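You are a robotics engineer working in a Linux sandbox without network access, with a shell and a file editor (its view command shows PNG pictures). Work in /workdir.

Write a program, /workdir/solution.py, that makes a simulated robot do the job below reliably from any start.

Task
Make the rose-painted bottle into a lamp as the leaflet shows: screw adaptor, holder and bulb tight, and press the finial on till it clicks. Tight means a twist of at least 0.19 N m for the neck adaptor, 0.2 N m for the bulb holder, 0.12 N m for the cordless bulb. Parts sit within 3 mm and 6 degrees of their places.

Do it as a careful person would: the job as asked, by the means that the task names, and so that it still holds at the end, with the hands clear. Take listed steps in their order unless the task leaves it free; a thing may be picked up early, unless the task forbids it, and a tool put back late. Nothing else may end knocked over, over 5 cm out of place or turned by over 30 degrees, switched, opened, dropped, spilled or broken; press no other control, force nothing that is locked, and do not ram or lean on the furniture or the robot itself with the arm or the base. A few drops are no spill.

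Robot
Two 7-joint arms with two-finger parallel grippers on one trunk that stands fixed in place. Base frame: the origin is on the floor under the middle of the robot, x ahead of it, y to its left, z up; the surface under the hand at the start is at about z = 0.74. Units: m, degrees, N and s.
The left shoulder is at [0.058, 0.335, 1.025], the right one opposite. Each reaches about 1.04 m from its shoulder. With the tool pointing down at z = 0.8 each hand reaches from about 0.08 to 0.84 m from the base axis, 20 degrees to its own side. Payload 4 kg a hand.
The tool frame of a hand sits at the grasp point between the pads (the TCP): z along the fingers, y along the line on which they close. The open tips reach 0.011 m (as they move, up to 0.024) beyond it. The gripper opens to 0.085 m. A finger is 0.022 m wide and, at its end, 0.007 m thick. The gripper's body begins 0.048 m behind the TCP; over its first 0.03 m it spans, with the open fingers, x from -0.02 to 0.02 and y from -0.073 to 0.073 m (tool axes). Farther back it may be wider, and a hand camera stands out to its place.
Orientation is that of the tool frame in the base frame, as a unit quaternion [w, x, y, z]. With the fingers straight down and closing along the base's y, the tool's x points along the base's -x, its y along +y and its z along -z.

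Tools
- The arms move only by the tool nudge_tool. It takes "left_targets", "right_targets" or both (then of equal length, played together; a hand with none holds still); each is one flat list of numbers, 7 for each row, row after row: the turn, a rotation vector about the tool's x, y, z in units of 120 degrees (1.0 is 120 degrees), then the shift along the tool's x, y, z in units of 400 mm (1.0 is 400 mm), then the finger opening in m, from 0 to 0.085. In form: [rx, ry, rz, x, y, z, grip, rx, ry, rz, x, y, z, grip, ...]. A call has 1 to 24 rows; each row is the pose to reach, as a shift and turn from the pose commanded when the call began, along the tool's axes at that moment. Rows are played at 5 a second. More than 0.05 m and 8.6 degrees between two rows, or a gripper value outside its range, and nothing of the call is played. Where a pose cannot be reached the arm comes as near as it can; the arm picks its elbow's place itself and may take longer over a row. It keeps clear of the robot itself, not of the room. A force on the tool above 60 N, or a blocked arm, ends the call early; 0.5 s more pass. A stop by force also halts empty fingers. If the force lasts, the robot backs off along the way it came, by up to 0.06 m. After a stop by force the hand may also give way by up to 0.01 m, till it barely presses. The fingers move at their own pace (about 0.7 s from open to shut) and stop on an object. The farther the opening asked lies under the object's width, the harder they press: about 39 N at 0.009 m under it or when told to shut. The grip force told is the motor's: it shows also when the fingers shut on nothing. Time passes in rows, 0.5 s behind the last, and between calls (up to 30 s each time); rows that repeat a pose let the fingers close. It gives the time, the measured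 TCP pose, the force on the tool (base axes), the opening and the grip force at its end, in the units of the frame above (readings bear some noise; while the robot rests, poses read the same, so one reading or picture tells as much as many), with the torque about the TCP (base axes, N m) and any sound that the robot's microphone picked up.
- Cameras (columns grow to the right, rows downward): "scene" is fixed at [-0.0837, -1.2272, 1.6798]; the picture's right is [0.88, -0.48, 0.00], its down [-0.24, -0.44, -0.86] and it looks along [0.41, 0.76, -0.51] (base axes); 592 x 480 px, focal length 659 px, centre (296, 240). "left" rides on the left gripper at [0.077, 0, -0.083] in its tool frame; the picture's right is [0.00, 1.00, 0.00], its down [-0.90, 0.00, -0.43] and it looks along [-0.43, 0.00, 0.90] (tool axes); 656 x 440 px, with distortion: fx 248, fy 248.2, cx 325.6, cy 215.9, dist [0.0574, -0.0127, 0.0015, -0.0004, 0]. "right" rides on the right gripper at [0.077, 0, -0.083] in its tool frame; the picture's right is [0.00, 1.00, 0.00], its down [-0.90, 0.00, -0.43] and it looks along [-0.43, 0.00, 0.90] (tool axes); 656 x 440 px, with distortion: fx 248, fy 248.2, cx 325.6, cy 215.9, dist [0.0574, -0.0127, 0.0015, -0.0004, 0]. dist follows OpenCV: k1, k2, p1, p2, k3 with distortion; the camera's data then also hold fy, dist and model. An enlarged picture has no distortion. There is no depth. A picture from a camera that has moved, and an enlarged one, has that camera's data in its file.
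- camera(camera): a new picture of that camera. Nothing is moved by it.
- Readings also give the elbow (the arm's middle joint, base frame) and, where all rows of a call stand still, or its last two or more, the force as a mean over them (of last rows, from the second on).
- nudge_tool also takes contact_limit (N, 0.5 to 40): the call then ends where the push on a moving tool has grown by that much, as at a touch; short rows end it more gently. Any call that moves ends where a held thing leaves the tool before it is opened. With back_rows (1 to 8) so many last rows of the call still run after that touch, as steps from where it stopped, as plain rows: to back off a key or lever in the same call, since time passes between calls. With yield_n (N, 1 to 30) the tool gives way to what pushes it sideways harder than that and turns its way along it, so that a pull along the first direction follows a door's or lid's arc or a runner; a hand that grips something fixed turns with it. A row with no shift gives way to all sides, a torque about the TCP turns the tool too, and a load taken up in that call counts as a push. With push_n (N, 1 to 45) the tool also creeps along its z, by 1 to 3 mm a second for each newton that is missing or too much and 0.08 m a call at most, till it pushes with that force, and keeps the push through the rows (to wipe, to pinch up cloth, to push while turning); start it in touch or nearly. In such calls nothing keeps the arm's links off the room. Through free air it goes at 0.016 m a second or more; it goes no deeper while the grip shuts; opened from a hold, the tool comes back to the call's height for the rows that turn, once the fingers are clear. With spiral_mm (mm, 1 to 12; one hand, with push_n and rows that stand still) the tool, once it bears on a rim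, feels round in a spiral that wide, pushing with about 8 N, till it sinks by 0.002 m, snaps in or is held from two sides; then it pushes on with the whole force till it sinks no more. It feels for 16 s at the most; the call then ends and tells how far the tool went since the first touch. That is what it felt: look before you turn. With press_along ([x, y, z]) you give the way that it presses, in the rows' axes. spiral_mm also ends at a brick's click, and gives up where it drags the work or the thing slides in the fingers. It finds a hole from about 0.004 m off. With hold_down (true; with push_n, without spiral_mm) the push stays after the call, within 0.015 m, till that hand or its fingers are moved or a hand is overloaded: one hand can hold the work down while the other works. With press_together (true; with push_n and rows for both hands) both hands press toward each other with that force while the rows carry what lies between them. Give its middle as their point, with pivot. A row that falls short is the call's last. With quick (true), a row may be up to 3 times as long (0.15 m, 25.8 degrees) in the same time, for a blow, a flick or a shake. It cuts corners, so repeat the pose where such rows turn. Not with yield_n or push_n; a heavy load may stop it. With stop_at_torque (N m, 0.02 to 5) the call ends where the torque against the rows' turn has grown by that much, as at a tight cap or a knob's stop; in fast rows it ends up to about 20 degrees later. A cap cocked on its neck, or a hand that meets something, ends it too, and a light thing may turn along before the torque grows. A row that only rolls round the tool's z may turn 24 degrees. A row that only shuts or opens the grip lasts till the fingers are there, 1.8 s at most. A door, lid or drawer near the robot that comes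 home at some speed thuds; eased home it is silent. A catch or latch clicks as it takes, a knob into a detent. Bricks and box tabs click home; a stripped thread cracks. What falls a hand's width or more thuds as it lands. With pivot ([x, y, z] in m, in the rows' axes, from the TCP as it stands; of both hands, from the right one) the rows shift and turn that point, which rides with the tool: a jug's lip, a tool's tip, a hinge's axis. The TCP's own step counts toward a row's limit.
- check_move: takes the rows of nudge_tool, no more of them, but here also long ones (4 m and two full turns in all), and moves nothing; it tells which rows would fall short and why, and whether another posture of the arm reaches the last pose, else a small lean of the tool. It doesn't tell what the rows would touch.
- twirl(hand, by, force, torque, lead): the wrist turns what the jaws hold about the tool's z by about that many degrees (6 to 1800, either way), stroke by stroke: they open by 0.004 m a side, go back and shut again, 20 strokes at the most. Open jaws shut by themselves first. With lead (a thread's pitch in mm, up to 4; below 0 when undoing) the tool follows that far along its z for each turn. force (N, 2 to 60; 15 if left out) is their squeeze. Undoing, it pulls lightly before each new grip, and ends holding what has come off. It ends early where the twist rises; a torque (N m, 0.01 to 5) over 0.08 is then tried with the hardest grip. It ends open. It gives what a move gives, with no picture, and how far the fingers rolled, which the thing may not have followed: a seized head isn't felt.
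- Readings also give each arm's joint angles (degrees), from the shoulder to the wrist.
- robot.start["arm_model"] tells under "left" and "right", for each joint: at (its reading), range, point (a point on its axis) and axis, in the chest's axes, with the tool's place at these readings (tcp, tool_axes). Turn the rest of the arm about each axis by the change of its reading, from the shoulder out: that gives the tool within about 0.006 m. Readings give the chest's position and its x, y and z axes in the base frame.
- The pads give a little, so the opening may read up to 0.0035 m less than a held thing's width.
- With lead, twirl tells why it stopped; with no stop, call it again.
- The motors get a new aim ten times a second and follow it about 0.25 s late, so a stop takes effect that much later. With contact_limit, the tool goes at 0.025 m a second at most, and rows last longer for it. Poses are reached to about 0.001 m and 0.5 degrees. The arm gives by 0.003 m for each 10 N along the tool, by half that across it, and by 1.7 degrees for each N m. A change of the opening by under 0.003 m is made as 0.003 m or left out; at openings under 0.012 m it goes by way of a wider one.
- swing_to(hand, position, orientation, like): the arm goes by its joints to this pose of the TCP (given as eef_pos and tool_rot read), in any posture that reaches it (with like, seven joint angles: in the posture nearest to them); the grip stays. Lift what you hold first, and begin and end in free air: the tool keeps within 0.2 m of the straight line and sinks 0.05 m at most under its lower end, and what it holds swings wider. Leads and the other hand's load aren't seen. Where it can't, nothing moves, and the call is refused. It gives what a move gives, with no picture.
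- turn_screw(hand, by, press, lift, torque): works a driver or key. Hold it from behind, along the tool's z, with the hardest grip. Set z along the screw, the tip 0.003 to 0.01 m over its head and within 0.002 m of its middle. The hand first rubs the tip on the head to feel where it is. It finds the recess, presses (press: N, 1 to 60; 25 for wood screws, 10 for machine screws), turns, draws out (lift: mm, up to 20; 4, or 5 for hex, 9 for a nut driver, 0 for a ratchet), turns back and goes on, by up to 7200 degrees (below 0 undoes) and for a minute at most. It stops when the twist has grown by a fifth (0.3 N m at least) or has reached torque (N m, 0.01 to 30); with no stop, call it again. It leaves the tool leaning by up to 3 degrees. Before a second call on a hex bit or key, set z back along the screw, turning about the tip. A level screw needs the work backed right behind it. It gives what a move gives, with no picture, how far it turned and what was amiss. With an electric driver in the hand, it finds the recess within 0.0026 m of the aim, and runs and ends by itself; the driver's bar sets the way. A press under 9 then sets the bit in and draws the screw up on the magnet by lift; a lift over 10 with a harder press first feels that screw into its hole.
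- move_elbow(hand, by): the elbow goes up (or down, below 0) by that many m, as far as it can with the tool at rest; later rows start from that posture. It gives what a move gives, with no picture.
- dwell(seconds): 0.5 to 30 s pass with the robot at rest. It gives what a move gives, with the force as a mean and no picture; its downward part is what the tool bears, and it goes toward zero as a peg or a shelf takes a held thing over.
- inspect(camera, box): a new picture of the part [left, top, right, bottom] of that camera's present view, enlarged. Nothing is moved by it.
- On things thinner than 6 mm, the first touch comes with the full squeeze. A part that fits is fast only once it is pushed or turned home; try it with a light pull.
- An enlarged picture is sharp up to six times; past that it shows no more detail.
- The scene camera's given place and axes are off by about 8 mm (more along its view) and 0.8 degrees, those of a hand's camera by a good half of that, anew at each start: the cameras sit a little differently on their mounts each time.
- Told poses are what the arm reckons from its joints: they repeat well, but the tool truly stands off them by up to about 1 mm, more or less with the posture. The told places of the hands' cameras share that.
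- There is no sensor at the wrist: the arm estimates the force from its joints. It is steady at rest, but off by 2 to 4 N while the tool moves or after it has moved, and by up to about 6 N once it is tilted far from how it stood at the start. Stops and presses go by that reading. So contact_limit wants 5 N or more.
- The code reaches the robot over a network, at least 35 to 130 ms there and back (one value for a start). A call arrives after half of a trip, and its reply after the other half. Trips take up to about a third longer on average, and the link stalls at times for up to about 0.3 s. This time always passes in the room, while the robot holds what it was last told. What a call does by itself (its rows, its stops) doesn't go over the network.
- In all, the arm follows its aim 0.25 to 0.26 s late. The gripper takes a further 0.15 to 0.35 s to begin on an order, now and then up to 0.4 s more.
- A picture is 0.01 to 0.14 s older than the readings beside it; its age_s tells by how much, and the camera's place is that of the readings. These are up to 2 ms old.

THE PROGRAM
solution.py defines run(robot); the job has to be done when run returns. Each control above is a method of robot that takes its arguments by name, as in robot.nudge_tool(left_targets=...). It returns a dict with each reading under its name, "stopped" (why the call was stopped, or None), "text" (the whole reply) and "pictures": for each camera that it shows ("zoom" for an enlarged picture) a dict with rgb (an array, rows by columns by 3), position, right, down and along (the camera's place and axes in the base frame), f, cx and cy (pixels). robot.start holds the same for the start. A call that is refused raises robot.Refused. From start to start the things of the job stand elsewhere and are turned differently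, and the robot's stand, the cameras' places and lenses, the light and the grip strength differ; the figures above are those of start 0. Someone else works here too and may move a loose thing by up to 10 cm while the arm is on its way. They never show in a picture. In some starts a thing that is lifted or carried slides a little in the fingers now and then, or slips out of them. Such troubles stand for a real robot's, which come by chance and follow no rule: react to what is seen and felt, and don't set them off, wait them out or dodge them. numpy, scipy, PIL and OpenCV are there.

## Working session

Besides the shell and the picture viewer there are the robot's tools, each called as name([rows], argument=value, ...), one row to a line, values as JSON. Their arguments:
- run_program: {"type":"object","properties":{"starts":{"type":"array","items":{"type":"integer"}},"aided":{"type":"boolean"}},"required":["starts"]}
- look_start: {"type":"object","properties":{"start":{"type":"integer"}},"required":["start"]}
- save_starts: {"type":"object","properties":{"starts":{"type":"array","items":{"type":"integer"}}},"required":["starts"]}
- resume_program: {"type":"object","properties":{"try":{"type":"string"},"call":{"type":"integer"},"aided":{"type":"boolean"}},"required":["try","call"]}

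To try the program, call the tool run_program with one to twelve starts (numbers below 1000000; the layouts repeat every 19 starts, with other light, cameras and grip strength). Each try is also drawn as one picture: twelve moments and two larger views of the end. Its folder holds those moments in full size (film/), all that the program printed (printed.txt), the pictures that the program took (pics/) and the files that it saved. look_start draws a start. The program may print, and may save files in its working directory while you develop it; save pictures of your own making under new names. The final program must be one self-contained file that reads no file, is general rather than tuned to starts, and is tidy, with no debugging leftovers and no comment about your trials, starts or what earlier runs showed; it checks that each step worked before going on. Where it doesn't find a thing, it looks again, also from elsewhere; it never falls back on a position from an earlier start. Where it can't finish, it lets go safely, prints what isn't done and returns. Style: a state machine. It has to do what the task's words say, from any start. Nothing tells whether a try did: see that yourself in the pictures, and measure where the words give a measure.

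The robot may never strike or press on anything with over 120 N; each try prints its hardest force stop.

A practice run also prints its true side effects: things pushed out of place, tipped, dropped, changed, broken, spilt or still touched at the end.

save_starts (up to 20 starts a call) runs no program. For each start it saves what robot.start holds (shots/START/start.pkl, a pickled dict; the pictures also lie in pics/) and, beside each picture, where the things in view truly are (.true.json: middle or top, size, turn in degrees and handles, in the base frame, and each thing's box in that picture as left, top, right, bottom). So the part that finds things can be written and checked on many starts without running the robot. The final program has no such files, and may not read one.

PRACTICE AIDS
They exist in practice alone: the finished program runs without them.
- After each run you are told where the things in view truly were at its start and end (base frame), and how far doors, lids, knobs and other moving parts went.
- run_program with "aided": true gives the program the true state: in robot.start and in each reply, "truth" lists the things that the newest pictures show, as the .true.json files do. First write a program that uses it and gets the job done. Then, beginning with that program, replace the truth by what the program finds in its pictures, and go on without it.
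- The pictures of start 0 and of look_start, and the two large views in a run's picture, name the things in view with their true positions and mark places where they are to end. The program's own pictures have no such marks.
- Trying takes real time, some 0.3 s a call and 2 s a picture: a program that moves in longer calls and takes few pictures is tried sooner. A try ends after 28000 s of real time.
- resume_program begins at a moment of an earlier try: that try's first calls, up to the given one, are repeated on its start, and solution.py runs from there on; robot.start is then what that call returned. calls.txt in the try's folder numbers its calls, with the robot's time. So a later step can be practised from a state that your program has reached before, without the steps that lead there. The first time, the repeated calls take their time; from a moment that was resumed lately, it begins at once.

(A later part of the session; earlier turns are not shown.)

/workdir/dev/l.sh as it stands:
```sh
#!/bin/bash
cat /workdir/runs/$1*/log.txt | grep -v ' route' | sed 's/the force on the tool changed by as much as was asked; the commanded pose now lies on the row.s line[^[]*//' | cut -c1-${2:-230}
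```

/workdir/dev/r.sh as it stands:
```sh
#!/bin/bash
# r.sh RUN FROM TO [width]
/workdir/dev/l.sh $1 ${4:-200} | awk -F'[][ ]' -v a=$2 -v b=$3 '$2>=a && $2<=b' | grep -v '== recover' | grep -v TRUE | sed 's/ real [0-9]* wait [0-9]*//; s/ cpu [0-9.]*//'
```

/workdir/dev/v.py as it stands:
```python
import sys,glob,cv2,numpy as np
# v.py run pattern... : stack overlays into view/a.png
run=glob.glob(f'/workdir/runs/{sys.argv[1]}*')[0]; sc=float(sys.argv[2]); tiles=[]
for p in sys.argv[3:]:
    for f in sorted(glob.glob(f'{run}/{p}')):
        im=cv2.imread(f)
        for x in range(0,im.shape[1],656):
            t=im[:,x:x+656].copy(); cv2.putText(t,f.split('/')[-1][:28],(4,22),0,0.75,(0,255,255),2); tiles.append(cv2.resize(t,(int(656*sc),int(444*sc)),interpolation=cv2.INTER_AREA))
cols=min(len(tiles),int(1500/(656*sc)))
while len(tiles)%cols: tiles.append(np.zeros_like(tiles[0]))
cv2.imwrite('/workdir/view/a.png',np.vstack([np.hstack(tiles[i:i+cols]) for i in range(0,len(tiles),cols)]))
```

```bash
cd /workdir; dev/r.sh 040_start15 240 330 300; sed -n 250,285p runs/040_start15/calls.txt | cut -c1-200
```

```text
[241 403s]  fit neck adaptor 2 score 0.86 247 moved [-0.27 -0.07  0.23] tilt 0.13 yaw -60.12 spread 0.43 true-fit [ 0.15  0.59 -0.23] tilt 0 yaw 66.0
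[244 406s]  hold white bead 1 score 0.84 113 moved [ 0.16  0.01 -0.17] turned [-0.12  0.18 -0.  ] o 26.7 middle [-1.91 -0.01 19.07]
[249 411s] PRINT entry 37.72 41.5 [-1.8  0.5  0.6]
[251 415s] nudge_tool left STOP stopped in row 7 (left hand): [] [0.2651, 0.0689, 0.9629] F [-1.0, -0.2, 0.8] M [0.07, -0.21, -0.04] o 0.03
[252 416s] nudge_tool left STOP stopped in row 5 (left hand): [] [0.265, 0.0687, 0.9629] F [-0.9, 0.7, 0.5] M [-0.05, -0.19, 0.15] o 0.03
[252 416s] PRINT rest 0.33 0.0 [-0.9  0.7  0.5]
[254 419s] == check 4 white bead
[256 420s]  fit white bead 1 score 0.93 131 moved [-0.84 -0.23  0.95] tilt 0.02 yaw -44.72 spread 0.7 true-fit [-0.01  0.82  0.05] tilt 0 yaw -68.0
[256 420s] PRINT check 0.93 [-0.43 -0.75  0.95] 0.02
[256 420s] == pick 5 black bead
[256 420s]  way black bead right cost 1.67 lean 22.77 tilt 30.0 q [ 70.  75. -63.  48.  83.  85.  58.]
[265 439s] nudge_tool right   ['right hand out of reach, approached as far as the arm can: row 1 (row 1: the arm would meet the other arm; short by 0.015 m and 0.0 degrees)'] [0.2576, 0.3636, 0.8344] F [0.4, 0.8, 0.0] M [-0.19, -0.05, -0.01] o 0.04
[266 440s] nudge_tool right   ['right hand out of reach, approached as far as the arm can: row 1 (row 1: the arm would meet the other arm; short by 0.03 m and 0.0 degrees)'] [0.2574, 0.3636, 0.8345] F [0.5, 0.9, 0.0] M [-0.21, -0.05, -0.02] o 0.04
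[267 440s] nudge_tool right   ['right hand out of reach, approached as far as the arm can: row 1 (row 1: the arm would meet the other arm; short by 0.03 m and 0.0 degrees)'] [0.2574, 0.3636, 0.8345] F [0.5, 0.8, 0.0] M [-0.19, -0.04, -0.02] o 0.04
[268 441s] nudge_tool right   ['right hand out of reach, approached as far as the arm can: row 1 (row 1: the arm would meet the other arm; short by 0.03 m and 0.0 degrees)'] [0.2574, 0.3636, 0.8345] F [0.6, 0.8, 0.0] M [-0.19, -0.04, 0.0] o 0.04
[268 441s] PRINT step 6: the right arm falls short
[268 441s] == pick 5 black bead
[268 441s]  way black bead right cost 1.12 lean 22.77 tilt 30.0 q [ 70.  75. -63.  48.  83.  85.  58.]
[273 445s] nudge_tool right   ['right hand out of reach, approached as far as the arm can: row 1 (row 1: the arm would meet the other arm; short by 0.015 m and 0.0 degrees)'] [0.2583, 0.3639, 0.8343] F [0.8, 0.3, 0.1] M [-0.18, 0.02, -0.1] o 0.04
[274 446s] nudge_tool right   ['right hand out of reach, approached as far as the arm can: row 1 (row 1: the arm would meet the other arm; short by 0.02 m and 0.0 degrees)'] [0.2581, 0.364, 0.8345] F [0.3, 0.8, 0.0] M [-0.16, -0.03, -0.13] o 0.04
[275 447s] nudge_tool right   ['right hand out of reach, approached as far as the arm can: row 1 (row 1: the arm would meet the other arm; short by 0.02 m and 0.0 degrees)'] [0.2581, 0.3639, 0.8344] F [0.3, 0.8, 0.0] M [-0.16, -0.05, -0.12] o 0.04
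[276 448s] nudge_tool right   ['right hand out of reach, approached as far as the arm can: row 1 (row 1: the arm would meet the other arm; short by 0.02 m and 0.0 degrees)'] [0.2581, 0.364, 0.8345] F [0.2, 0.9, 0.0] M [-0.16, -0.04, -0.14] o 0.04
[276 448s] PRINT step 6: the right arm falls short
[276 448s] == pick 5 black bead
[276 448s]  way black bead right cost 1.12 lean 22.77 tilt 30.0 q [ 70.  75. -63.  48.  83.  85.  58.]
[278 450s] REFUSED swing_to it found no way there; nothing moved {'hand': 'right', 'position': [0.234, 0.424, 0.807], 'like': [81.833, 83.307, -60.383, 10.592, 81.957, 86.362, 81.151], 'orientation': [0.188, 0.063, 0.978, 0.06]} [[67.9, 68.4, -58.0, 42.1, 75.0, 86.1, 68.6], [-100.2, 25.5, -95.0, 92.
[279 451s] REFUSED swing_to it found no way there; nothing moved {'hand': 'right', 'position': [0.234, 0.424, 0.807], 'like': [81.833, 83.307, -60.383, 10.592, 81.957, 86.362, 81.151], 'orientation': [0.188, 0.063, 0.978, 0.06]} [[74.8, 75.0, -56.0, 27.5, 75.4, 85.1, 74.3], [-100.2, 25.4, -95.0, 92.
[280 452s] nudge_tool right   ['right hand out of reach, approached as far as the arm can: row 1 (row 1: the arm would meet the other arm; short by 0.006 m and 0.0 degrees)'] [0.239, 0.412, 0.8353] F [0.2, 0.3, -0.4] M [-0.11, -0.21, -0.04] o 0.04
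[281 453s] nudge_tool right   ['right hand out of reach, approached as far as the arm can: row 1 (row 1: the arm would meet the other arm; short by 0.015 m and 0.0 degrees)'] [0.2391, 0.4122, 0.8351] F [0.7, 0.7, 0.0] M [-0.16, -0.17, -0.02] o 0.04
[282 454s] nudge_tool right   ['right hand out of reach, approached as far as the arm can: row 1 (row 1: the arm would meet the other arm; short by 0.015 m and 0.0 degrees)'] [0.2391, 0.4123, 0.8352] F [0.7, 0.7, 0.0] M [-0.17, -0.14, -0.02] o 0.04
[283 455s] nudge_tool right   ['right hand out of reach, approached as far as the arm can: row 1 (row 1: the arm would meet the other arm; short by 0.015 m and 0.0 degrees)'] [0.239, 0.4123, 0.8351] F [0.6, 0.7, 0.0] M [-0.17, -0.18, -0.03] o 0.04
[283 455s] PRINT step 6: the right arm falls short
[283 455s] == pick 5 black bead
[283 455s]  way black bead right cost 1.18 lean 22.77 tilt 30.0 q [ 70.  75. -63.  48.  83.  85.  58.]
[285 458s] REFUSED swing_to it found no way there; nothing moved {'hand': 'right', 'position': [0.234, 0.304, 0.807], 'like': [59.644, 71.718, -65.259, 66.521, 84.803, 82.86, 49.794], 'orientation': [0.188, 0.063, 0.978, 0.06]} [[51.9, 74.8, -71.5, 43.2, 73.2, 86.1, 66.1], [-100.2, 25.5, -95.0, 92.4
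[286 459s] nudge_tool right   ['right hand out of reach, approached as far as the arm can: row 4 (row 4: the arm would meet the other arm; short by 0.01 m and 2.0 degrees)'] [0.2437, 0.3044, 0.8105] F [0.7, -0.3, -0.5] M [0.07, -0.04, -0.01] o 0.04
[287 460s] nudge_tool right   ['right hand out of reach, approached as far as the arm can: row 1 (row 1: the arm would meet the other arm; short by 0.01 m and 2.0 degrees)'] [0.2436, 0.3043, 0.8097] F [0.2, 0.3, -1.1] M [-0.05, -0.14, 0.02] o 0.04
[288 461s] nudge_tool right   ['right hand out of reach, approached as far as the arm can: row 1 (row 1: the arm would meet the other arm; short by 0.01 m and 2.0 degrees)'] [0.2436, 0.3043, 0.8097] F [0.2, 0.3, -1.2] M [-0.06, -0.13, 0.02] o 0.04
[289 462s] nudge_tool right   ['right hand out of reach, approached as far as the arm can: row 1 (row 1: the arm would meet the other arm; short by 0.01 m and 2.0 degrees)'] [0.2436, 0.3043, 0.8098] F [0.2, 0.3, -1.1] M [-0.06, -0.14, 0.03] o 0.04
[289 462s] PRINT step 6: the right arm falls short
[289 462s] == pick 5 black bead
[289 462s]  way black bead right cost 1.16 lean 22.77 tilt 30.0 q [ 70.  75. -63.  48.  83.  85.  58.]
[291 464s] nudge_tool right   ['right hand out of reach, approached as far as the arm can: row 1 (row 1: the arm would meet the other arm; short by 0.023 m and 1.0 degrees)'] [0.2436, 0.3043, 0.8097] F [0.2, 0.3, -1.1] M [-0.08, -0.13, 0.02] o 0.04
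[292 464s] nudge_tool right   ['right hand out of reach, approached as far as the arm can: row 1 (row 1: the arm would meet the other arm; short by 0.023 m and 1.0 degrees)'] [0.2436, 0.3043, 0.8097] F [0.3, 0.3, -1.1] M [-0.08, -0.13, 0.03] o 0.04
[293 465s] nudge_tool right   ['right hand out of reach, approached as far as the arm can: row 1 (row 1: the arm would meet the other arm; short by 0.023 m and 1.0 degrees)'] [0.2436, 0.3043, 0.8097] F [0.3, 0.3, -1.1] M [-0.07, -0.13, 0.03] o 0.04
[294 466s] nudge_tool right   ['right hand out of reach, approached as far as the arm can: row 1 (row 1: the arm would meet the other arm; short by 0.023 m and 1.0 degrees)'] [0.2436, 0.3043, 0.8097] F [0.2, 0.3, -1.1] M [-0.06, -0.12, 0.03] o 0.04
[294 466s] PRINT step 6: the right arm falls short
[294 466s] == pick 5 black bead
[294 466s]  way black bead right cost 1.16 lean 22.77 tilt 30.0 q [ 70.  75. -63.  48.  83.  85.  58.]
[296 468s] nudge_tool right   ['right hand out of reach, approached as far as the arm can: row 1 (row 1: the arm would meet the other arm; short by 0.01 m and 2.0 degrees)'] [0.2436, 0.3043, 0.8097] F [0.3, 0.3, -1.1] M [-0.08, -0.12, 0.04] o 0.04
[297 468s] nudge_tool right   ['right hand out of reach, approached as far as the arm can: row 1 (row 1: the arm would meet the other arm; short by 0.01 m and 2.0 degrees)'] [0.2436, 0.3043, 0.8097] F [0.3, 0.3, -1.2] M [-0.06, -0.13, 0.01] o 0.04
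[298 469s] nudge_tool right   ['right hand out of reach, approached as far as the arm can: row 1 (row 1: the arm would meet the other arm; short by 0.01 m and 2.0 degrees)'] [0.2436, 0.3043, 0.8097] F [0.2, 0.3, -1.1] M [-0.05, -0.14, 0.02] o 0.04
[299 470s] nudge_tool right   ['right hand out of reach, approached as far as the arm can: row 1 (row 1: the arm would meet the other arm; short by 0.01 m and 2.0 degrees)'] [0.2436, 0.3043, 0.8097] F [0.3, 0.3, -1.2] M [-0.06, -0.13, 0.03] o 0.04
[299 470s] PRINT step 6: the right arm falls short
[299 470s] == pick 5 black bead
[299 470s]  way black bead right cost 1.16 lean 22.77 tilt 30.0 q [ 70.  75. -63.  48.  83.  85.  58.]
[301 472s] nudge_tool right   ['right hand out of reach, approached as far as the arm can: row 1 (row 1: the arm would meet the other arm; short by 0.01 m and 2.0 degrees)'] [0.2436, 0.3043, 0.8097] F [0.4, 0.3, -1.2] M [-0.07, -0.11, 0.02] o 0.04
[302 473s] nudge_tool right   ['right hand out of reach, approached as far as the arm can: row 1 (row 1: the arm would meet the other arm; short by 0.01 m and 2.0 degrees)'] [0.2436, 0.3043, 0.8097] F [0.4, 0.3, -1.2] M [-0.07, -0.11, 0.03] o 0.04
[303 473s] nudge_tool right   ['right hand out of reach, approached as far as the arm can: row 1 (row 1: the arm would meet the other arm; short by 0.01 m and 2.0 degrees)'] [0.2436, 0.3043, 0.8097] F [0.4, 0.4, -1.2] M [-0.09, -0.1, 0.02] o 0.04
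[304 474s] nudge_tool right   ['right hand out of reach, approached as far as the arm can: row 1 (row 1: the arm would meet the other arm; short by 0.01 m and 2.0 degrees)'] [0.2436, 0.3043, 0.8097] F [0.4, 0.4, -1.1] M [-0.08, -0.11, 0.01] o 0.04
[304 474s] PRINT step 6: the right arm falls short
[304 474s] == pick 5 black bead
[304 474s]  way black bead right cost 1.16 lean 22.77 tilt 30.0 q [ 70.  75. -63.  48.  83.  85.  58.]
[309 478s] nudge_tool right   ['right hand out of reach, approached as far as the arm can: row 1 (row 1: the arm would meet the other arm; short by 0.017 m and 0.0 degrees)'] [0.2586, 0.3367, 0.8347] F [0.6, 0.1, -1.3] M [-0.09, -0.1, -0.08] o 0.04
[310 479s] nudge_tool right   ['right hand out of reach, approached as far as the arm can: row 1 (row 1: the arm would meet the other arm; short by 0.022 m and 0.0 degrees)'] [0.2581, 0.3368, 0.8352] F [0.7, 0.4, -1.4] M [-0.16, -0.08, -0.13] o 0.04
[311 480s] nudge_tool right   ['right hand out of reach, approached as far as the arm can: row 1 (row 1: the arm would meet the other arm; short by 0.022 m and 0.0 degrees)'] [0.2581, 0.3368, 0.8351] F [0.7, 0.4, -1.4] M [-0.18, -0.09, -0.13] o 0.04
[312 480s] nudge_tool right   ['right hand out of reach, approached as far as the arm can: row 1 (row 1: the arm would meet the other arm; short by 0.022 m and 0.0 degrees)'] [0.2581, 0.3367, 0.835] F [0.7, 0.5, -1.3] M [-0.18, -0.08, -0.14] o 0.04
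[312 480s] PRINT step 6: the right arm falls short
[312 480s] == pick 5 black bead
[312 480s]  way black bead right cost 1.12 lean 22.77 tilt 30.0 q [ 70.  75. -63.  48.  83.  85.  58.]
[314 482s] nudge_tool right   ['right hand out of reach, approached as far as the arm can: row 1 (row 1: the arm would meet the other arm; short by 0.025 m and 0.0 degrees)'] [0.2581, 0.3368, 0.8351] F [0.7, 0.5, -1.3] M [-0.17, -0.1, -0.13] o 0.04
[315 483s] nudge_tool right   ['right hand out of reach, approached as far as the arm can: row 1 (row 1: the arm would meet the other arm; short by 0.025 m and 0.0 degrees)'] [0.2581, 0.3368, 0.8351] F [0.6, 0.4, -1.2] M [-0.16, -0.1, -0.12] o 0.04
[316 484s] nudge_tool right   ['right hand out of reach, approached as far as the arm can: row 1 (row 1: the arm would meet the other arm; short by 0.025 m and 0.0 degrees)'] [0.2581, 0.3368, 0.8351] F [0.7, 0.5, -1.3] M [-0.16, -0.1, -0.14] o 0.04
[317 485s] nudge_tool right   ['right hand out of reach, approached as far as the arm can: row 1 (row 1: the arm would meet the other arm; short by 0.025 m and 0.0 degrees)'] [0.2581, 0.3368, 0.8351] F [0.6, 0.4, -1.3] M [-0.15, -0.09, -0.12] o 0.04
[317 485s] PRINT step 6: the right arm falls short
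[317 485s] == give_up 5 black bead
[317 485s] PRINT Not done: black bead, shade base, bulb holder, bulb, panel, panel, panel, panel, roof, finial
[317 485s] == finish 5 black bead
[320 495s] PRINT END index 5 pics 52
250 412.7 s nudge_tool
251 414.6 s nudge_tool
252 416.1 s nudge_tool
253 417.5 s nudge_tool
254 418.7 s nudge_tool
255 419.8 s dwell
256 419.8 s inspect
257 422.5 s swing_to
258 425.8 s swing_to
259 427.2 s nudge_tool
260 431.7 s swing_to
261 434.3 s swing_to
262 436.9 s swing_to
263 438.0 s dwell
264 438.1 s inspect
265 438.9 s nudge_tool
266 439.6 s nudge_tool
267 440.4 s nudge_tool
268 441.1 s nudge_tool
269 442.2 s nudge_tool
270 443.1 s nudge_tool
271 444.1 s dwell
272 444.2 s inspect
273 445.2 s nudge_tool
274 445.9 s nudge_tool
275 446.7 s nudge_tool
276 447.5 s nudge_tool
277 448.6 s nudge_tool
278 449.7 s swing_to
279 451.4 s swing_to
280 452.3 s nudge_tool
281 453.0 s nudge_tool
282 453.8 s nudge_tool
283 454.6 s nudge_tool
284 455.7 s nudge_tool
285 457.7 s swing_to
```

View /workdir/runs/040_start15/film.png

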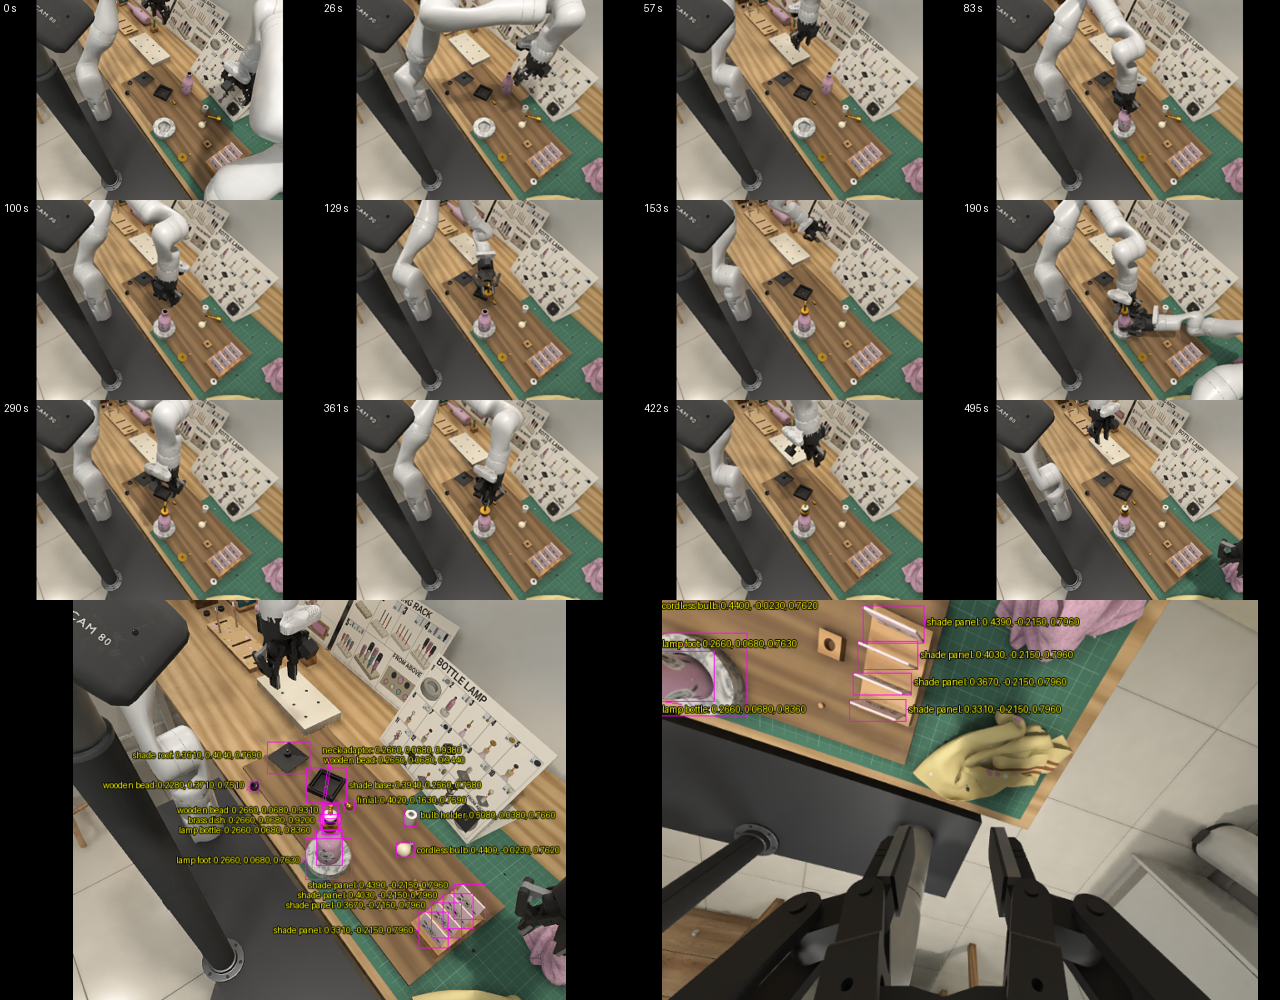

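```bash
cd /workdir; for r in 040_start14 040_start17 040_start18 040_start47; do echo "=== $r"; grep -E "PRINT (step|entry|rest|shade|roof off)|hold .* [2] score|LOWM|REFUSED|out of reach" runs/$r/log.txt | cut -c1-170 | grep -v -E "entry|rest" ; done; for r in 040_start16 040_start19 040_start31; do echo "=== $r"; grep -E "LOWM|REFUSED|out of reach" runs/$r/log.txt | cut -c1-200; done
```

```text
=== 040_start14
[183 362s] PRINT step 4: the black bead is not where it was
[200 384s] PRINT step 4: the black bead is not where it was
[239 435s]  hold black bead 2 score 0.78 233 moved [ 0.52  0.02 -0.96] turned [-0.31  1.68 -0.01] o 28.9 middle [ 1.08  0.01 17.88]
[454 874s] REFUSED swing_to it found no way there; nothing moved {'hand': 'left', 'position': [0.34, -0.04, 1.051], 'like': [-27.819, 45.048, -61.477, 118.464, -60.375, 4
[467 888s]  hold bulb 2 score 0.7 270 moved [-0.1  -0.51  0.82] turned [0.49 1.54 2.84] o 34.3 middle [-9.85 -0.45 18.62]
[533 1097s] REFUSED swing_to it found no way there; nothing moved {'hand': 'right', 'position': [0.247, -0.088, 1.143], 'like': [-42.355, 24.54, -127.642, 99.637, 29.003,
[544 1111s] PRINT step 10: it slid in the hand
[561 1135s]  hold panel 2 score 0.76 173 moved [ 1.34 -0.66 -5.  ] turned [0.38 0.29 0.18] o 2.7 middle [-9.76 -0.62 50.32]
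[561 1135s] PRINT step 10: it slid in the hand
[576 1154s]  hold panel 2 score 0.77 171 moved [ 0.22 -0.06  0.03] turned [ 0.12 -0.13  0.04] o 2.7 middle [-9.54 -0.68 50.34]
[663 1266s] PRINT step 12: it does not go home
[676 1280s]  hold panel 2 score 0.87 181 moved [ 0.62 -0.13 10.58] turned [ 0.05  0.19 -0.  ] o 2.7 middle [ 0.96 -0.2  58.16]
[676 1280s] PRINT step 12: it slid in the hand
[690 1298s]  hold panel 2 score 0.82 180 moved [ 0.1   0.03 -0.21] turned [ 0.03  0.02 -0.12] o 2.7 middle [ 1.06 -0.17 57.95]
[725 1347s] PRINT step 13: it slid in the hand
[738 1363s]  hold panel 2 score 0.76 223 moved [ 1.87 -0.   -1.27] turned [-0.08 -1.7  -0.06] o 2.7 middle [ 0.75 -0.22 55.19]
[774 1414s] PRINT shade [2.93 0.84 0.  ] [[-3.41 -0.08]
[806 1459s] REFUSED swing_to it found no way there; nothing moved {'hand': 'left', 'position': [0.34, -0.035, 1.15], 'like': [-37.575, 36.177, -74.145, 112.418, 124.672, 
[858 1535s] PRINT roof off [-1.28  0.2   0.  ] -0.45
=== 040_start17
[292 453s] PRINT step 7: the shade base is not where it was
[331 504s]  hold shade base 2 score 0.7 110 moved [ 0.14  0.04 -0.35] turned [0.06 0.26 0.03] o 9.5 middle [  0.85 -36.04  21.4 ]
[439 792s]  hold bulb 2 score 0.83 267 moved [0.14 0.52 0.65] turned [-1.72  3.36 -2.16] o 34.3 middle [-8.11  0.53 18.49]
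[603 1109s] PRINT step 12: it does not enter
[617 1126s]  hold panel 2 score 0.9 213 moved [-0.8   0.15  3.45] turned [-0.02 -0.25 -0.39] o 2.7 middle [-0.67  0.05 50.9 ]
[617 1126s] PRINT step 12: it slid in the hand
[631 1147s]  hold panel 2 score 0.77 202 moved [ 0.27 -0.02  0.29] turned [-0.02  0.36  0.19] o 2.7 middle [-0.39  0.04 51.19]
[705 1234s] PRINT shade [-2.19  3.03  0.  ] [[-0.5   0.3 ]
[737 1274s] REFUSED swing_to it found no way there; nothing moved {'hand': 'right', 'position': [0.755, -0.041, 1.242], 'like': [-4.13, 27.841, -22.167, 85.337, 73.061, -
[788 1350s] PRINT roof off [-0.76 -0.34  0.  ] 0.43
=== 040_start18
[319 509s] PRINT step 7: it slid in the hand
[335 530s]  hold shade base 2 score 0.7 112 moved [ 1.18 -0.19 -4.43] turned [ 0.13 -0.93  0.04] o 9.6 middle [-0.73 35.93 27.29]
[335 530s] PRINT step 7: it slid in the hand
[352 556s]  hold shade base 2 score 0.68 109 moved [ 0.01 -0.13 -0.26] turned [-0.1  -0.17 -0.08] o 9.6 middle [-0.72 35.8  27.03]
[469 862s]  hold bulb 2 score 0.71 265 moved [-0.03  0.    0.3 ] turned [0.07 0.51 0.1 ] o 34.4 middle [-8.41 -0.02 17.75]
[555 1088s] PRINT step 10: it does not go home
[571 1110s]  hold panel 2 score 0.92 257 moved [-0.18  0.07  9.1 ] turned [ 0.   -0.44 -0.08] o 3.0 middle [-0.17  0.   56.35]
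[571 1110s] PRINT step 10: it slid in the hand
[585 1128s]  hold panel 2 score 0.88 259 moved [-0.03 -0.16  0.09] turned [0.16 0.06 0.08] o 3.0 middle [-0.2  -0.16 56.45]
[674 1240s] PRINT step 12: it does not go home
[687 1254s]  hold panel 2 score 0.91 168 moved [0.16 0.01 4.63] turned [0.05 0.14 0.  ] o 3.0 middle [ 0.2  -0.05 51.9 ]
[687 1254s] PRINT step 12: it slid in the hand
[701 1272s]  hold panel 2 score 0.9 172 moved [-0.59  0.04  0.05] turned [-0.02  0.04  0.02] o 3.0 middle [-0.39 -0.02 51.95]
[772 1367s] PRINT step 14: the left arm was stopped: stopped in row 4 (left hand): the held thing left the tool; the commanded pose is now the measured one
[806 1413s] PRINT shade [-0.99 -4.95  0.  ] [[-0.81  0.41]
[812 1426s]  hold roof 2 score 0.8 137 moved [ 0.07  0.09 -0.27] turned [ 0.05 -0.49  0.13] o 21.5 middle [ 0.18  0.04 24.71]
[885 1537s] PRINT roof off [-0.76  1.88  0.  ] -0.2
[913 1580s] PRINT roof off [-0.12  0.15  0.  ] -0.13
=== 040_start47
[68 112s] PRINT step 1: it does not enter
[87 137s]  hold bottle 2 score 0.74 165 moved [0.06 0.28 2.5 ] turned [-0.18  1.79 -0.32] o 57.7 middle [13.53  0.18  5.85]
[87 137s] PRINT step 1: it slid in the hand
[106 165s]  hold bottle 2 score 0.79 280 moved [-1.63  0.   -0.91] turned [-0.28  0.04  0.07] o 57.1 middle [11.9   0.18  4.94]
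[377 622s] PRINT step 7: it slid in the hand
[389 635s]  hold shade base 2 score 0.75 112 moved [ 0.17 -0.38 -0.66] turned [ 0.19 -0.24  0.02] o 9.5 middle [ 0.92 35.93 25.31]
[509 959s]  hold bulb 2 score 0.7 230 moved [1.18 1.98 5.84] turned [ -6.24  28.27 -10.18] o 34.4 middle [-7.9   1.97 21.3 ]
[509 959s] PRINT step 9: it slid in the hand
[523 979s]  hold bulb 2 score 0.72 185 moved [-1.48 -2.04 -5.49] turned [  5.15 -28.19  10.73] o 34.4 middle [-9.38 -0.07 15.81]
[523 979s] PRINT step 9: it slid in the hand
[536 1001s]  hold bulb 2 score 0.61 244 moved [0.02 0.2  0.32] turned [-0.09  0.18 -0.45] o 34.4 middle [-9.36  0.13 16.13]
[723 1393s] PRINT step 13: the left arm was stopped: stopped in row 4 (left hand): the held thing left the tool; the commanded pose is now the measured one
[762 1453s] PRINT step 13: the panel is nowhere to be seen
[797 1506s] PRINT step 13: the panel is nowhere to be seen
[832 1558s] PRINT step 13: the panel is nowhere to be seen
[867 1611s] PRINT step 13: the panel is nowhere to be seen
[903 1668s] PRINT step 13: the panel is nowhere to be seen
[938 1719s] PRINT step 13: the panel is nowhere to be seen
[973 1773s] PRINT step 13: the panel is nowhere to be seen
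[1008 1826s] PRINT step 13: the panel is nowhere to be seen
=== 040_start16
[429 811s] REFUSED swing_to it found no way there; nothing moved {'hand': 'right', 'position': [0.756, -0.058, 1.204], 'like': [-8.339, 33.11, -20.428, 83.725, 83.069, -38.351, -70.916], 'orientation'
[431 817s] REFUSED swing_to it found no way there; nothing moved {'hand': 'right', 'position': [0.445, -0.011, 1.044], 'like': [-23.497, 66.628, -43.967, 101.639, 115.257, -73.189, -32.226], 'orientat
[432 819s] REFUSED swing_to it found no way there; nothing moved {'hand': 'right', 'position': [0.445, -0.011, 1.044], 'like': [-23.497, 66.628, -43.967, 101.639, 115.257, -73.189, -32.226], 'orientat
[704 1295s] REFUSED swing_to it found no way there; nothing moved {'hand': 'left', 'position': [0.354, 0.11, 1.121], 'like': [-65.029, 36.374, -75.17, 119.5, 131.755, -58.319, -61.684], 'orientation':
[704 1295s] REFUSED swing_to it found no way there; nothing moved {'hand': 'left', 'position': [0.555, 0.106, 1.123], 'like': [-52.714, 39.387, -68.835, 113.7, 103.528, -30.56, -67.992], 'orientation'
=== 040_start19
[661 1247s] REFUSED swing_to it found no way there; nothing moved {'hand': 'left', 'position': [0.356, -0.212, 1.675], 'like': [25.076, 10.249, -31.705, 54.84, -67.447, 23.188, -68.13], 'orientation':
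[661 1247s] REFUSED swing_to it found no way there; nothing moved {'hand': 'left', 'position': [0.641, -0.118, 1.536], 'like': [9.188, 20.724, -36.902, 62.67, -86.973, 4.294, -85.815], 'orientation': 
=== 040_start31
```

```bash
cd /workdir; dev/r.sh 040_start14 168 225 220; ls runs/040_start47/o05[0-3]*; python dev/v.py 040_start47 0.6 'o0509*' 'o0523*' 'o0536*'
```

```text
[168 344s]  fit neck adaptor 2 score 0.81 158 moved [ 0.32 -0.08  0.14] tilt 0.15 yaw -75.3 spread 0.45 true-fit [-0.34  1.25 -0.14] tilt 0 yaw -32.0
[171 346s]  hold dish 1 score 0.83 113 moved [-0.15 -0.04  0.24] turned [0.06 0.3  0.01] o 41.1 middle [-0.42 -0.07 19.8 ]
[176 352s] PRINT entry 58.6 63.0 [-0.2  1.7  1.6]
[178 357s] nudge_tool right STOP stopped in row 7 (right hand): [] [0.3369, -0.0523, 0.9402] F [1.1, -0.7, 0.8] M [0.11, 0.36, 0.0] o 0.04
[179 359s] nudge_tool right STOP stopped in row 4 (right hand): [] [0.3361, -0.052, 0.9403] F [1.4, -0.5, 0.5] M [0.11, 0.35, -0.07] o 0.04
[179 359s] PRINT rest 0.9 0.0 [ 1.4 -0.5  0.5]
[181 361s] == check 2 dish
[183 362s]  fit dish 1 score 0.7 114 moved [ 0.06 -0.88  0.73] tilt 0.06 yaw 75.09 spread 0.56 true-fit [-0.39  2.13  0.02] tilt 0 yaw 4.0
[183 362s] PRINT check 0.7 [-0.84 -0.28  0.73] 0.06
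[183 362s] == pick 3 black bead
[183 362s] PRINT step 4: the black bead is not where it was
[183 362s] == find 3 black bead
[193 376s]  search black bead 0 score 0.79 (array([542.96, -47.68, 754.74]), np.float64(16.02705156328916))
[193 376s] == pick 3 black bead
[193 376s]  way black bead right cost 0.15 lean 3.29 tilt 15.0 q [ 15.  51. -26.  77.  20.  57. -10.]
[200 384s]  fit black bead 2 score 0.19 290 moved [-0.57  0.81 -0.19] tilt 0.0 yaw -12.5 spread 0.65 true-fit [-26.39  50.88   0.46] tilt 0 yaw 64.0
[200 384s] PRINT step 4: the black bead is not where it was
[200 384s] == find 3 black bead
[209 394s]  search black bead 0 score 0.79 (array([515.49,   3.35, 753.5 ]), np.float64(5.677957509024751))
[209 394s] == pick 3 black bead
[209 394s]  way black bead right cost 0.13 lean 5.68 tilt 0.0 q [ 26.  54. -25.  70.  25.  66.  11.]
[217 404s]  fit black bead 2 score 0.64 313 moved [ 0.53 -0.25  2.19] tilt 0.0 yaw 5.09 spread 0.41 true-fit [-0.02  0.91 -0.7 ] tilt 0 yaw 64.0
[217 404s]  way black bead right cost 0.22 lean 0.0 tilt 0.0 q [ 22.  51. -26.  78.  24.  57.  12.]
[222 411s] PRINT grasp 28.9 [ 1.1 -0.2  1.7]
[225 414s]  hold black bead 1 score 0.79 133 moved [ 0.55 -0.01  0.35] turned [-0.16 -0.78 -0.01] o 28.9 middle [ 0.55 -0.01 18.84]
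[225 414s] == place 3 black bead
runs/040_start47/o0500_bulb_holder.jpg
runs/040_start47/o0507_bulb_holder.jpg
runs/040_start47/o0509_hold_bulb.jpg
runs/040_start47/o0517_bulb_holder.jpg
runs/040_start47/o0521_bulb_holder.jpg
runs/040_start47/o0523_hold_bulb.jpg
runs/040_start47/o0530_bulb_holder.jpg
runs/040_start47/o0534_bulb_holder.jpg
runs/040_start47/o0536_hold_bulb.jpg
```

View /workdir/view/a.png

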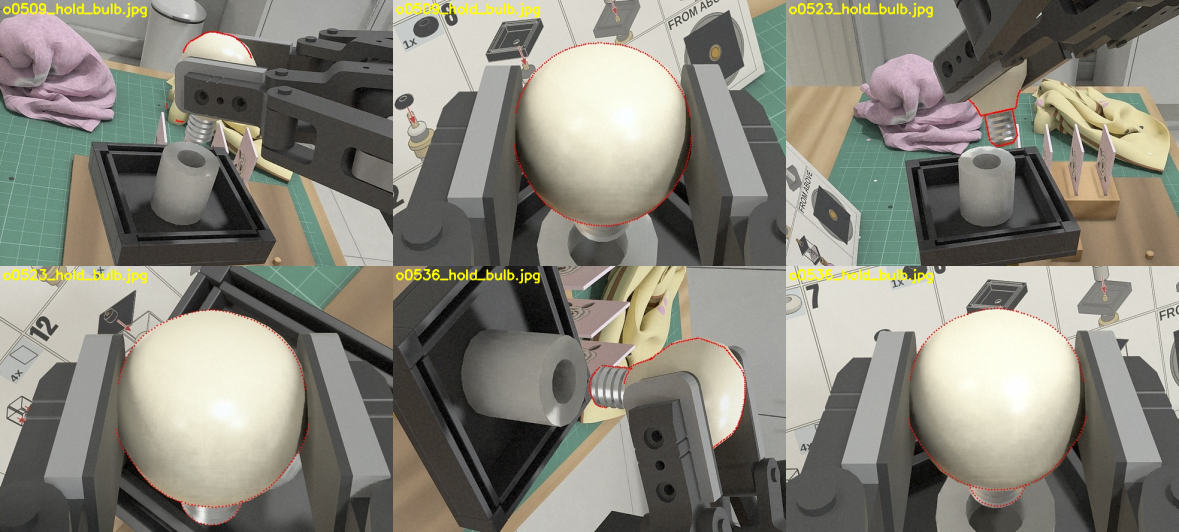

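```bash
cd /workdir; grep -n -B3 -A8 -E "nudge_tool.*left the tool|swing_to.*left the tool|DROPPED" runs/03[4-9]*/log.txt runs/040*/log.txt | grep -E "grasp|left the tool|DROPPED|search|== find" | grep -v "PRINT step" | cut -c1-250; ls runs/040_start47 | grep -E "^(o07|s07)" | head -30
```

```text
runs/039_start7/log.txt-27-[81 124s] PRINT grasp 34.8 [0.7 0.7 1. ]
runs/039_start7/log.txt:28:[84 126s]  hold DROPPED 0.0
runs/039_start7/log.txt-31-[86 129s] == find 1 neck adaptor real 247 wait 220
runs/039_start7/log.txt-32-[96 142s]  search neck adaptor 101 score 0.83 (array([ 610.99, -262.33,  754.13]), np.float64(101.6237708837025)) cpu 0.41
runs/039_start7/log.txt-39-[109 161s] PRINT grasp 34.8 [0.4 0.5 1.9]
runs/039_start7/log.txt:40:[110 162s] nudge_tool right STOP stopped in row 5 (right hand): the held thing left the tool; the commanded pose is now the measured one [] [0.615, -0.2815, 0.8318] F [-0.1, -0.1, 0.7] M [0.21, 0.05, 0.14] o 0.0
runs/039_start7/log.txt-43-[112 165s] == find 1 neck adaptor real 301 wait 272
runs/039_start7/log.txt-45-[123 180s]  search neck adaptor 101 score 0.83 (array([ 656.33, -214.59,  753.54]), np.float64(102.03313217434143)) cpu 0.41
runs/039_start8/log.txt-315-[728 1286s] PRINT grasp 20.0 [-0.5 -2.   0.1]
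runs/039_start8/log.txt:316:[729 1288s] nudge_tool left STOP stopped in row 4 (left hand): the held thing left the tool; the commanded pose is now the measured one [] [0.465, 0.0649, 0.8169] F [-1.1, -0.5, -1.7] M [-0.06, -0.16, 0.11] o 0.0
runs/039_start8/log.txt-319-[731 1290s] == find 14 finial real 3388 wait 3314
runs/039_start8/log.txt-320-[740 1298s]  search finial 90 score 0.86 (array([467.96,  75.04, 744.86]), np.float64(78.89333779019753)) cpu 1.05
runs/040_start18/log.txt-323-[771 1365s] PRINT grasp 21.8 [-0.7  0.4  2. ]
runs/040_start18/log.txt:324:[772 1367s] nudge_tool left STOP stopped in row 4 (left hand): the held thing left the tool; the commanded pose is now the measured one [] [0.5159, 0.3506, 0.8548] F [-0.9, 0.5, -0.1] M [-0.07, 0.0, 0.09] o 0.0
runs/040_start18/log.txt-327-[774 1369s] == find 13 roof real 3047 wait 2975
runs/040_start18/log.txt-328-[785 1387s]  search roof 0 score 0.9 (array([514.52, 349.49, 769.21]), np.float64(0.23172735265932876)) cpu 0.39
runs/040_start47/log.txt-290-[722 1392s] PRINT grasp 2.8 [1.5 1.  1.3]
runs/040_start47/log.txt:291:[723 1393s] nudge_tool left STOP stopped in row 4 (left hand): the held thing left the tool; the commanded pose is now the measured one [] [0.5886, -0.2584, 0.901] F [0.3, 0.9, -0.7] M [-0.25, 0.2, 0.07] o 0.0
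runs/040_start47/log.txt-294-[725 1396s] == find 12 panel real 2830 wait 2760
runs/040_start47/log.txt-296-[737 1416s]  search panel 90 score 0.32 (array([ 682.34, -429.77,  741.81]), np.float64(87.02516569898602)) cpu 0.69
runs/040_start47/log.txt-297-[749 1432s]  search panel 90 score 0.31 (array([ 682.29, -429.4 ,  746.68]), np.float64(90.76762720091374)) cpu 1.35
runs/040_start47/log.txt-298-[762 1453s]  search panel 90 score 0.31 (array([ 682.29, -429.4 ,  746.68]), np.float64(90.76762720091374)) cpu 1.43
o0705_panel.jpg
o0717_panel.jpg
o0737_search_panel_90.jpg
o0749_search_panel_90.jpg
o0762_search_panel_90.jpg
o0772_search_panel_90.jpg
o0784_search_panel_90.jpg
o0797_search_panel_90.jpg
s0703_11_check.snap
s0705_12_pick.snap
s0723_12_recover.snap
s0725_12_find.snap
s0762_12_find.snap
s0762_12_recover.snap
s0797_12_find.snap
s0797_12_recover.snap
```

```bash
cd /workdir; python dev/v.py 040_start47 0.6 'o0717*' 'o0737*' 'o0749*'
```

```text
(no output)
```

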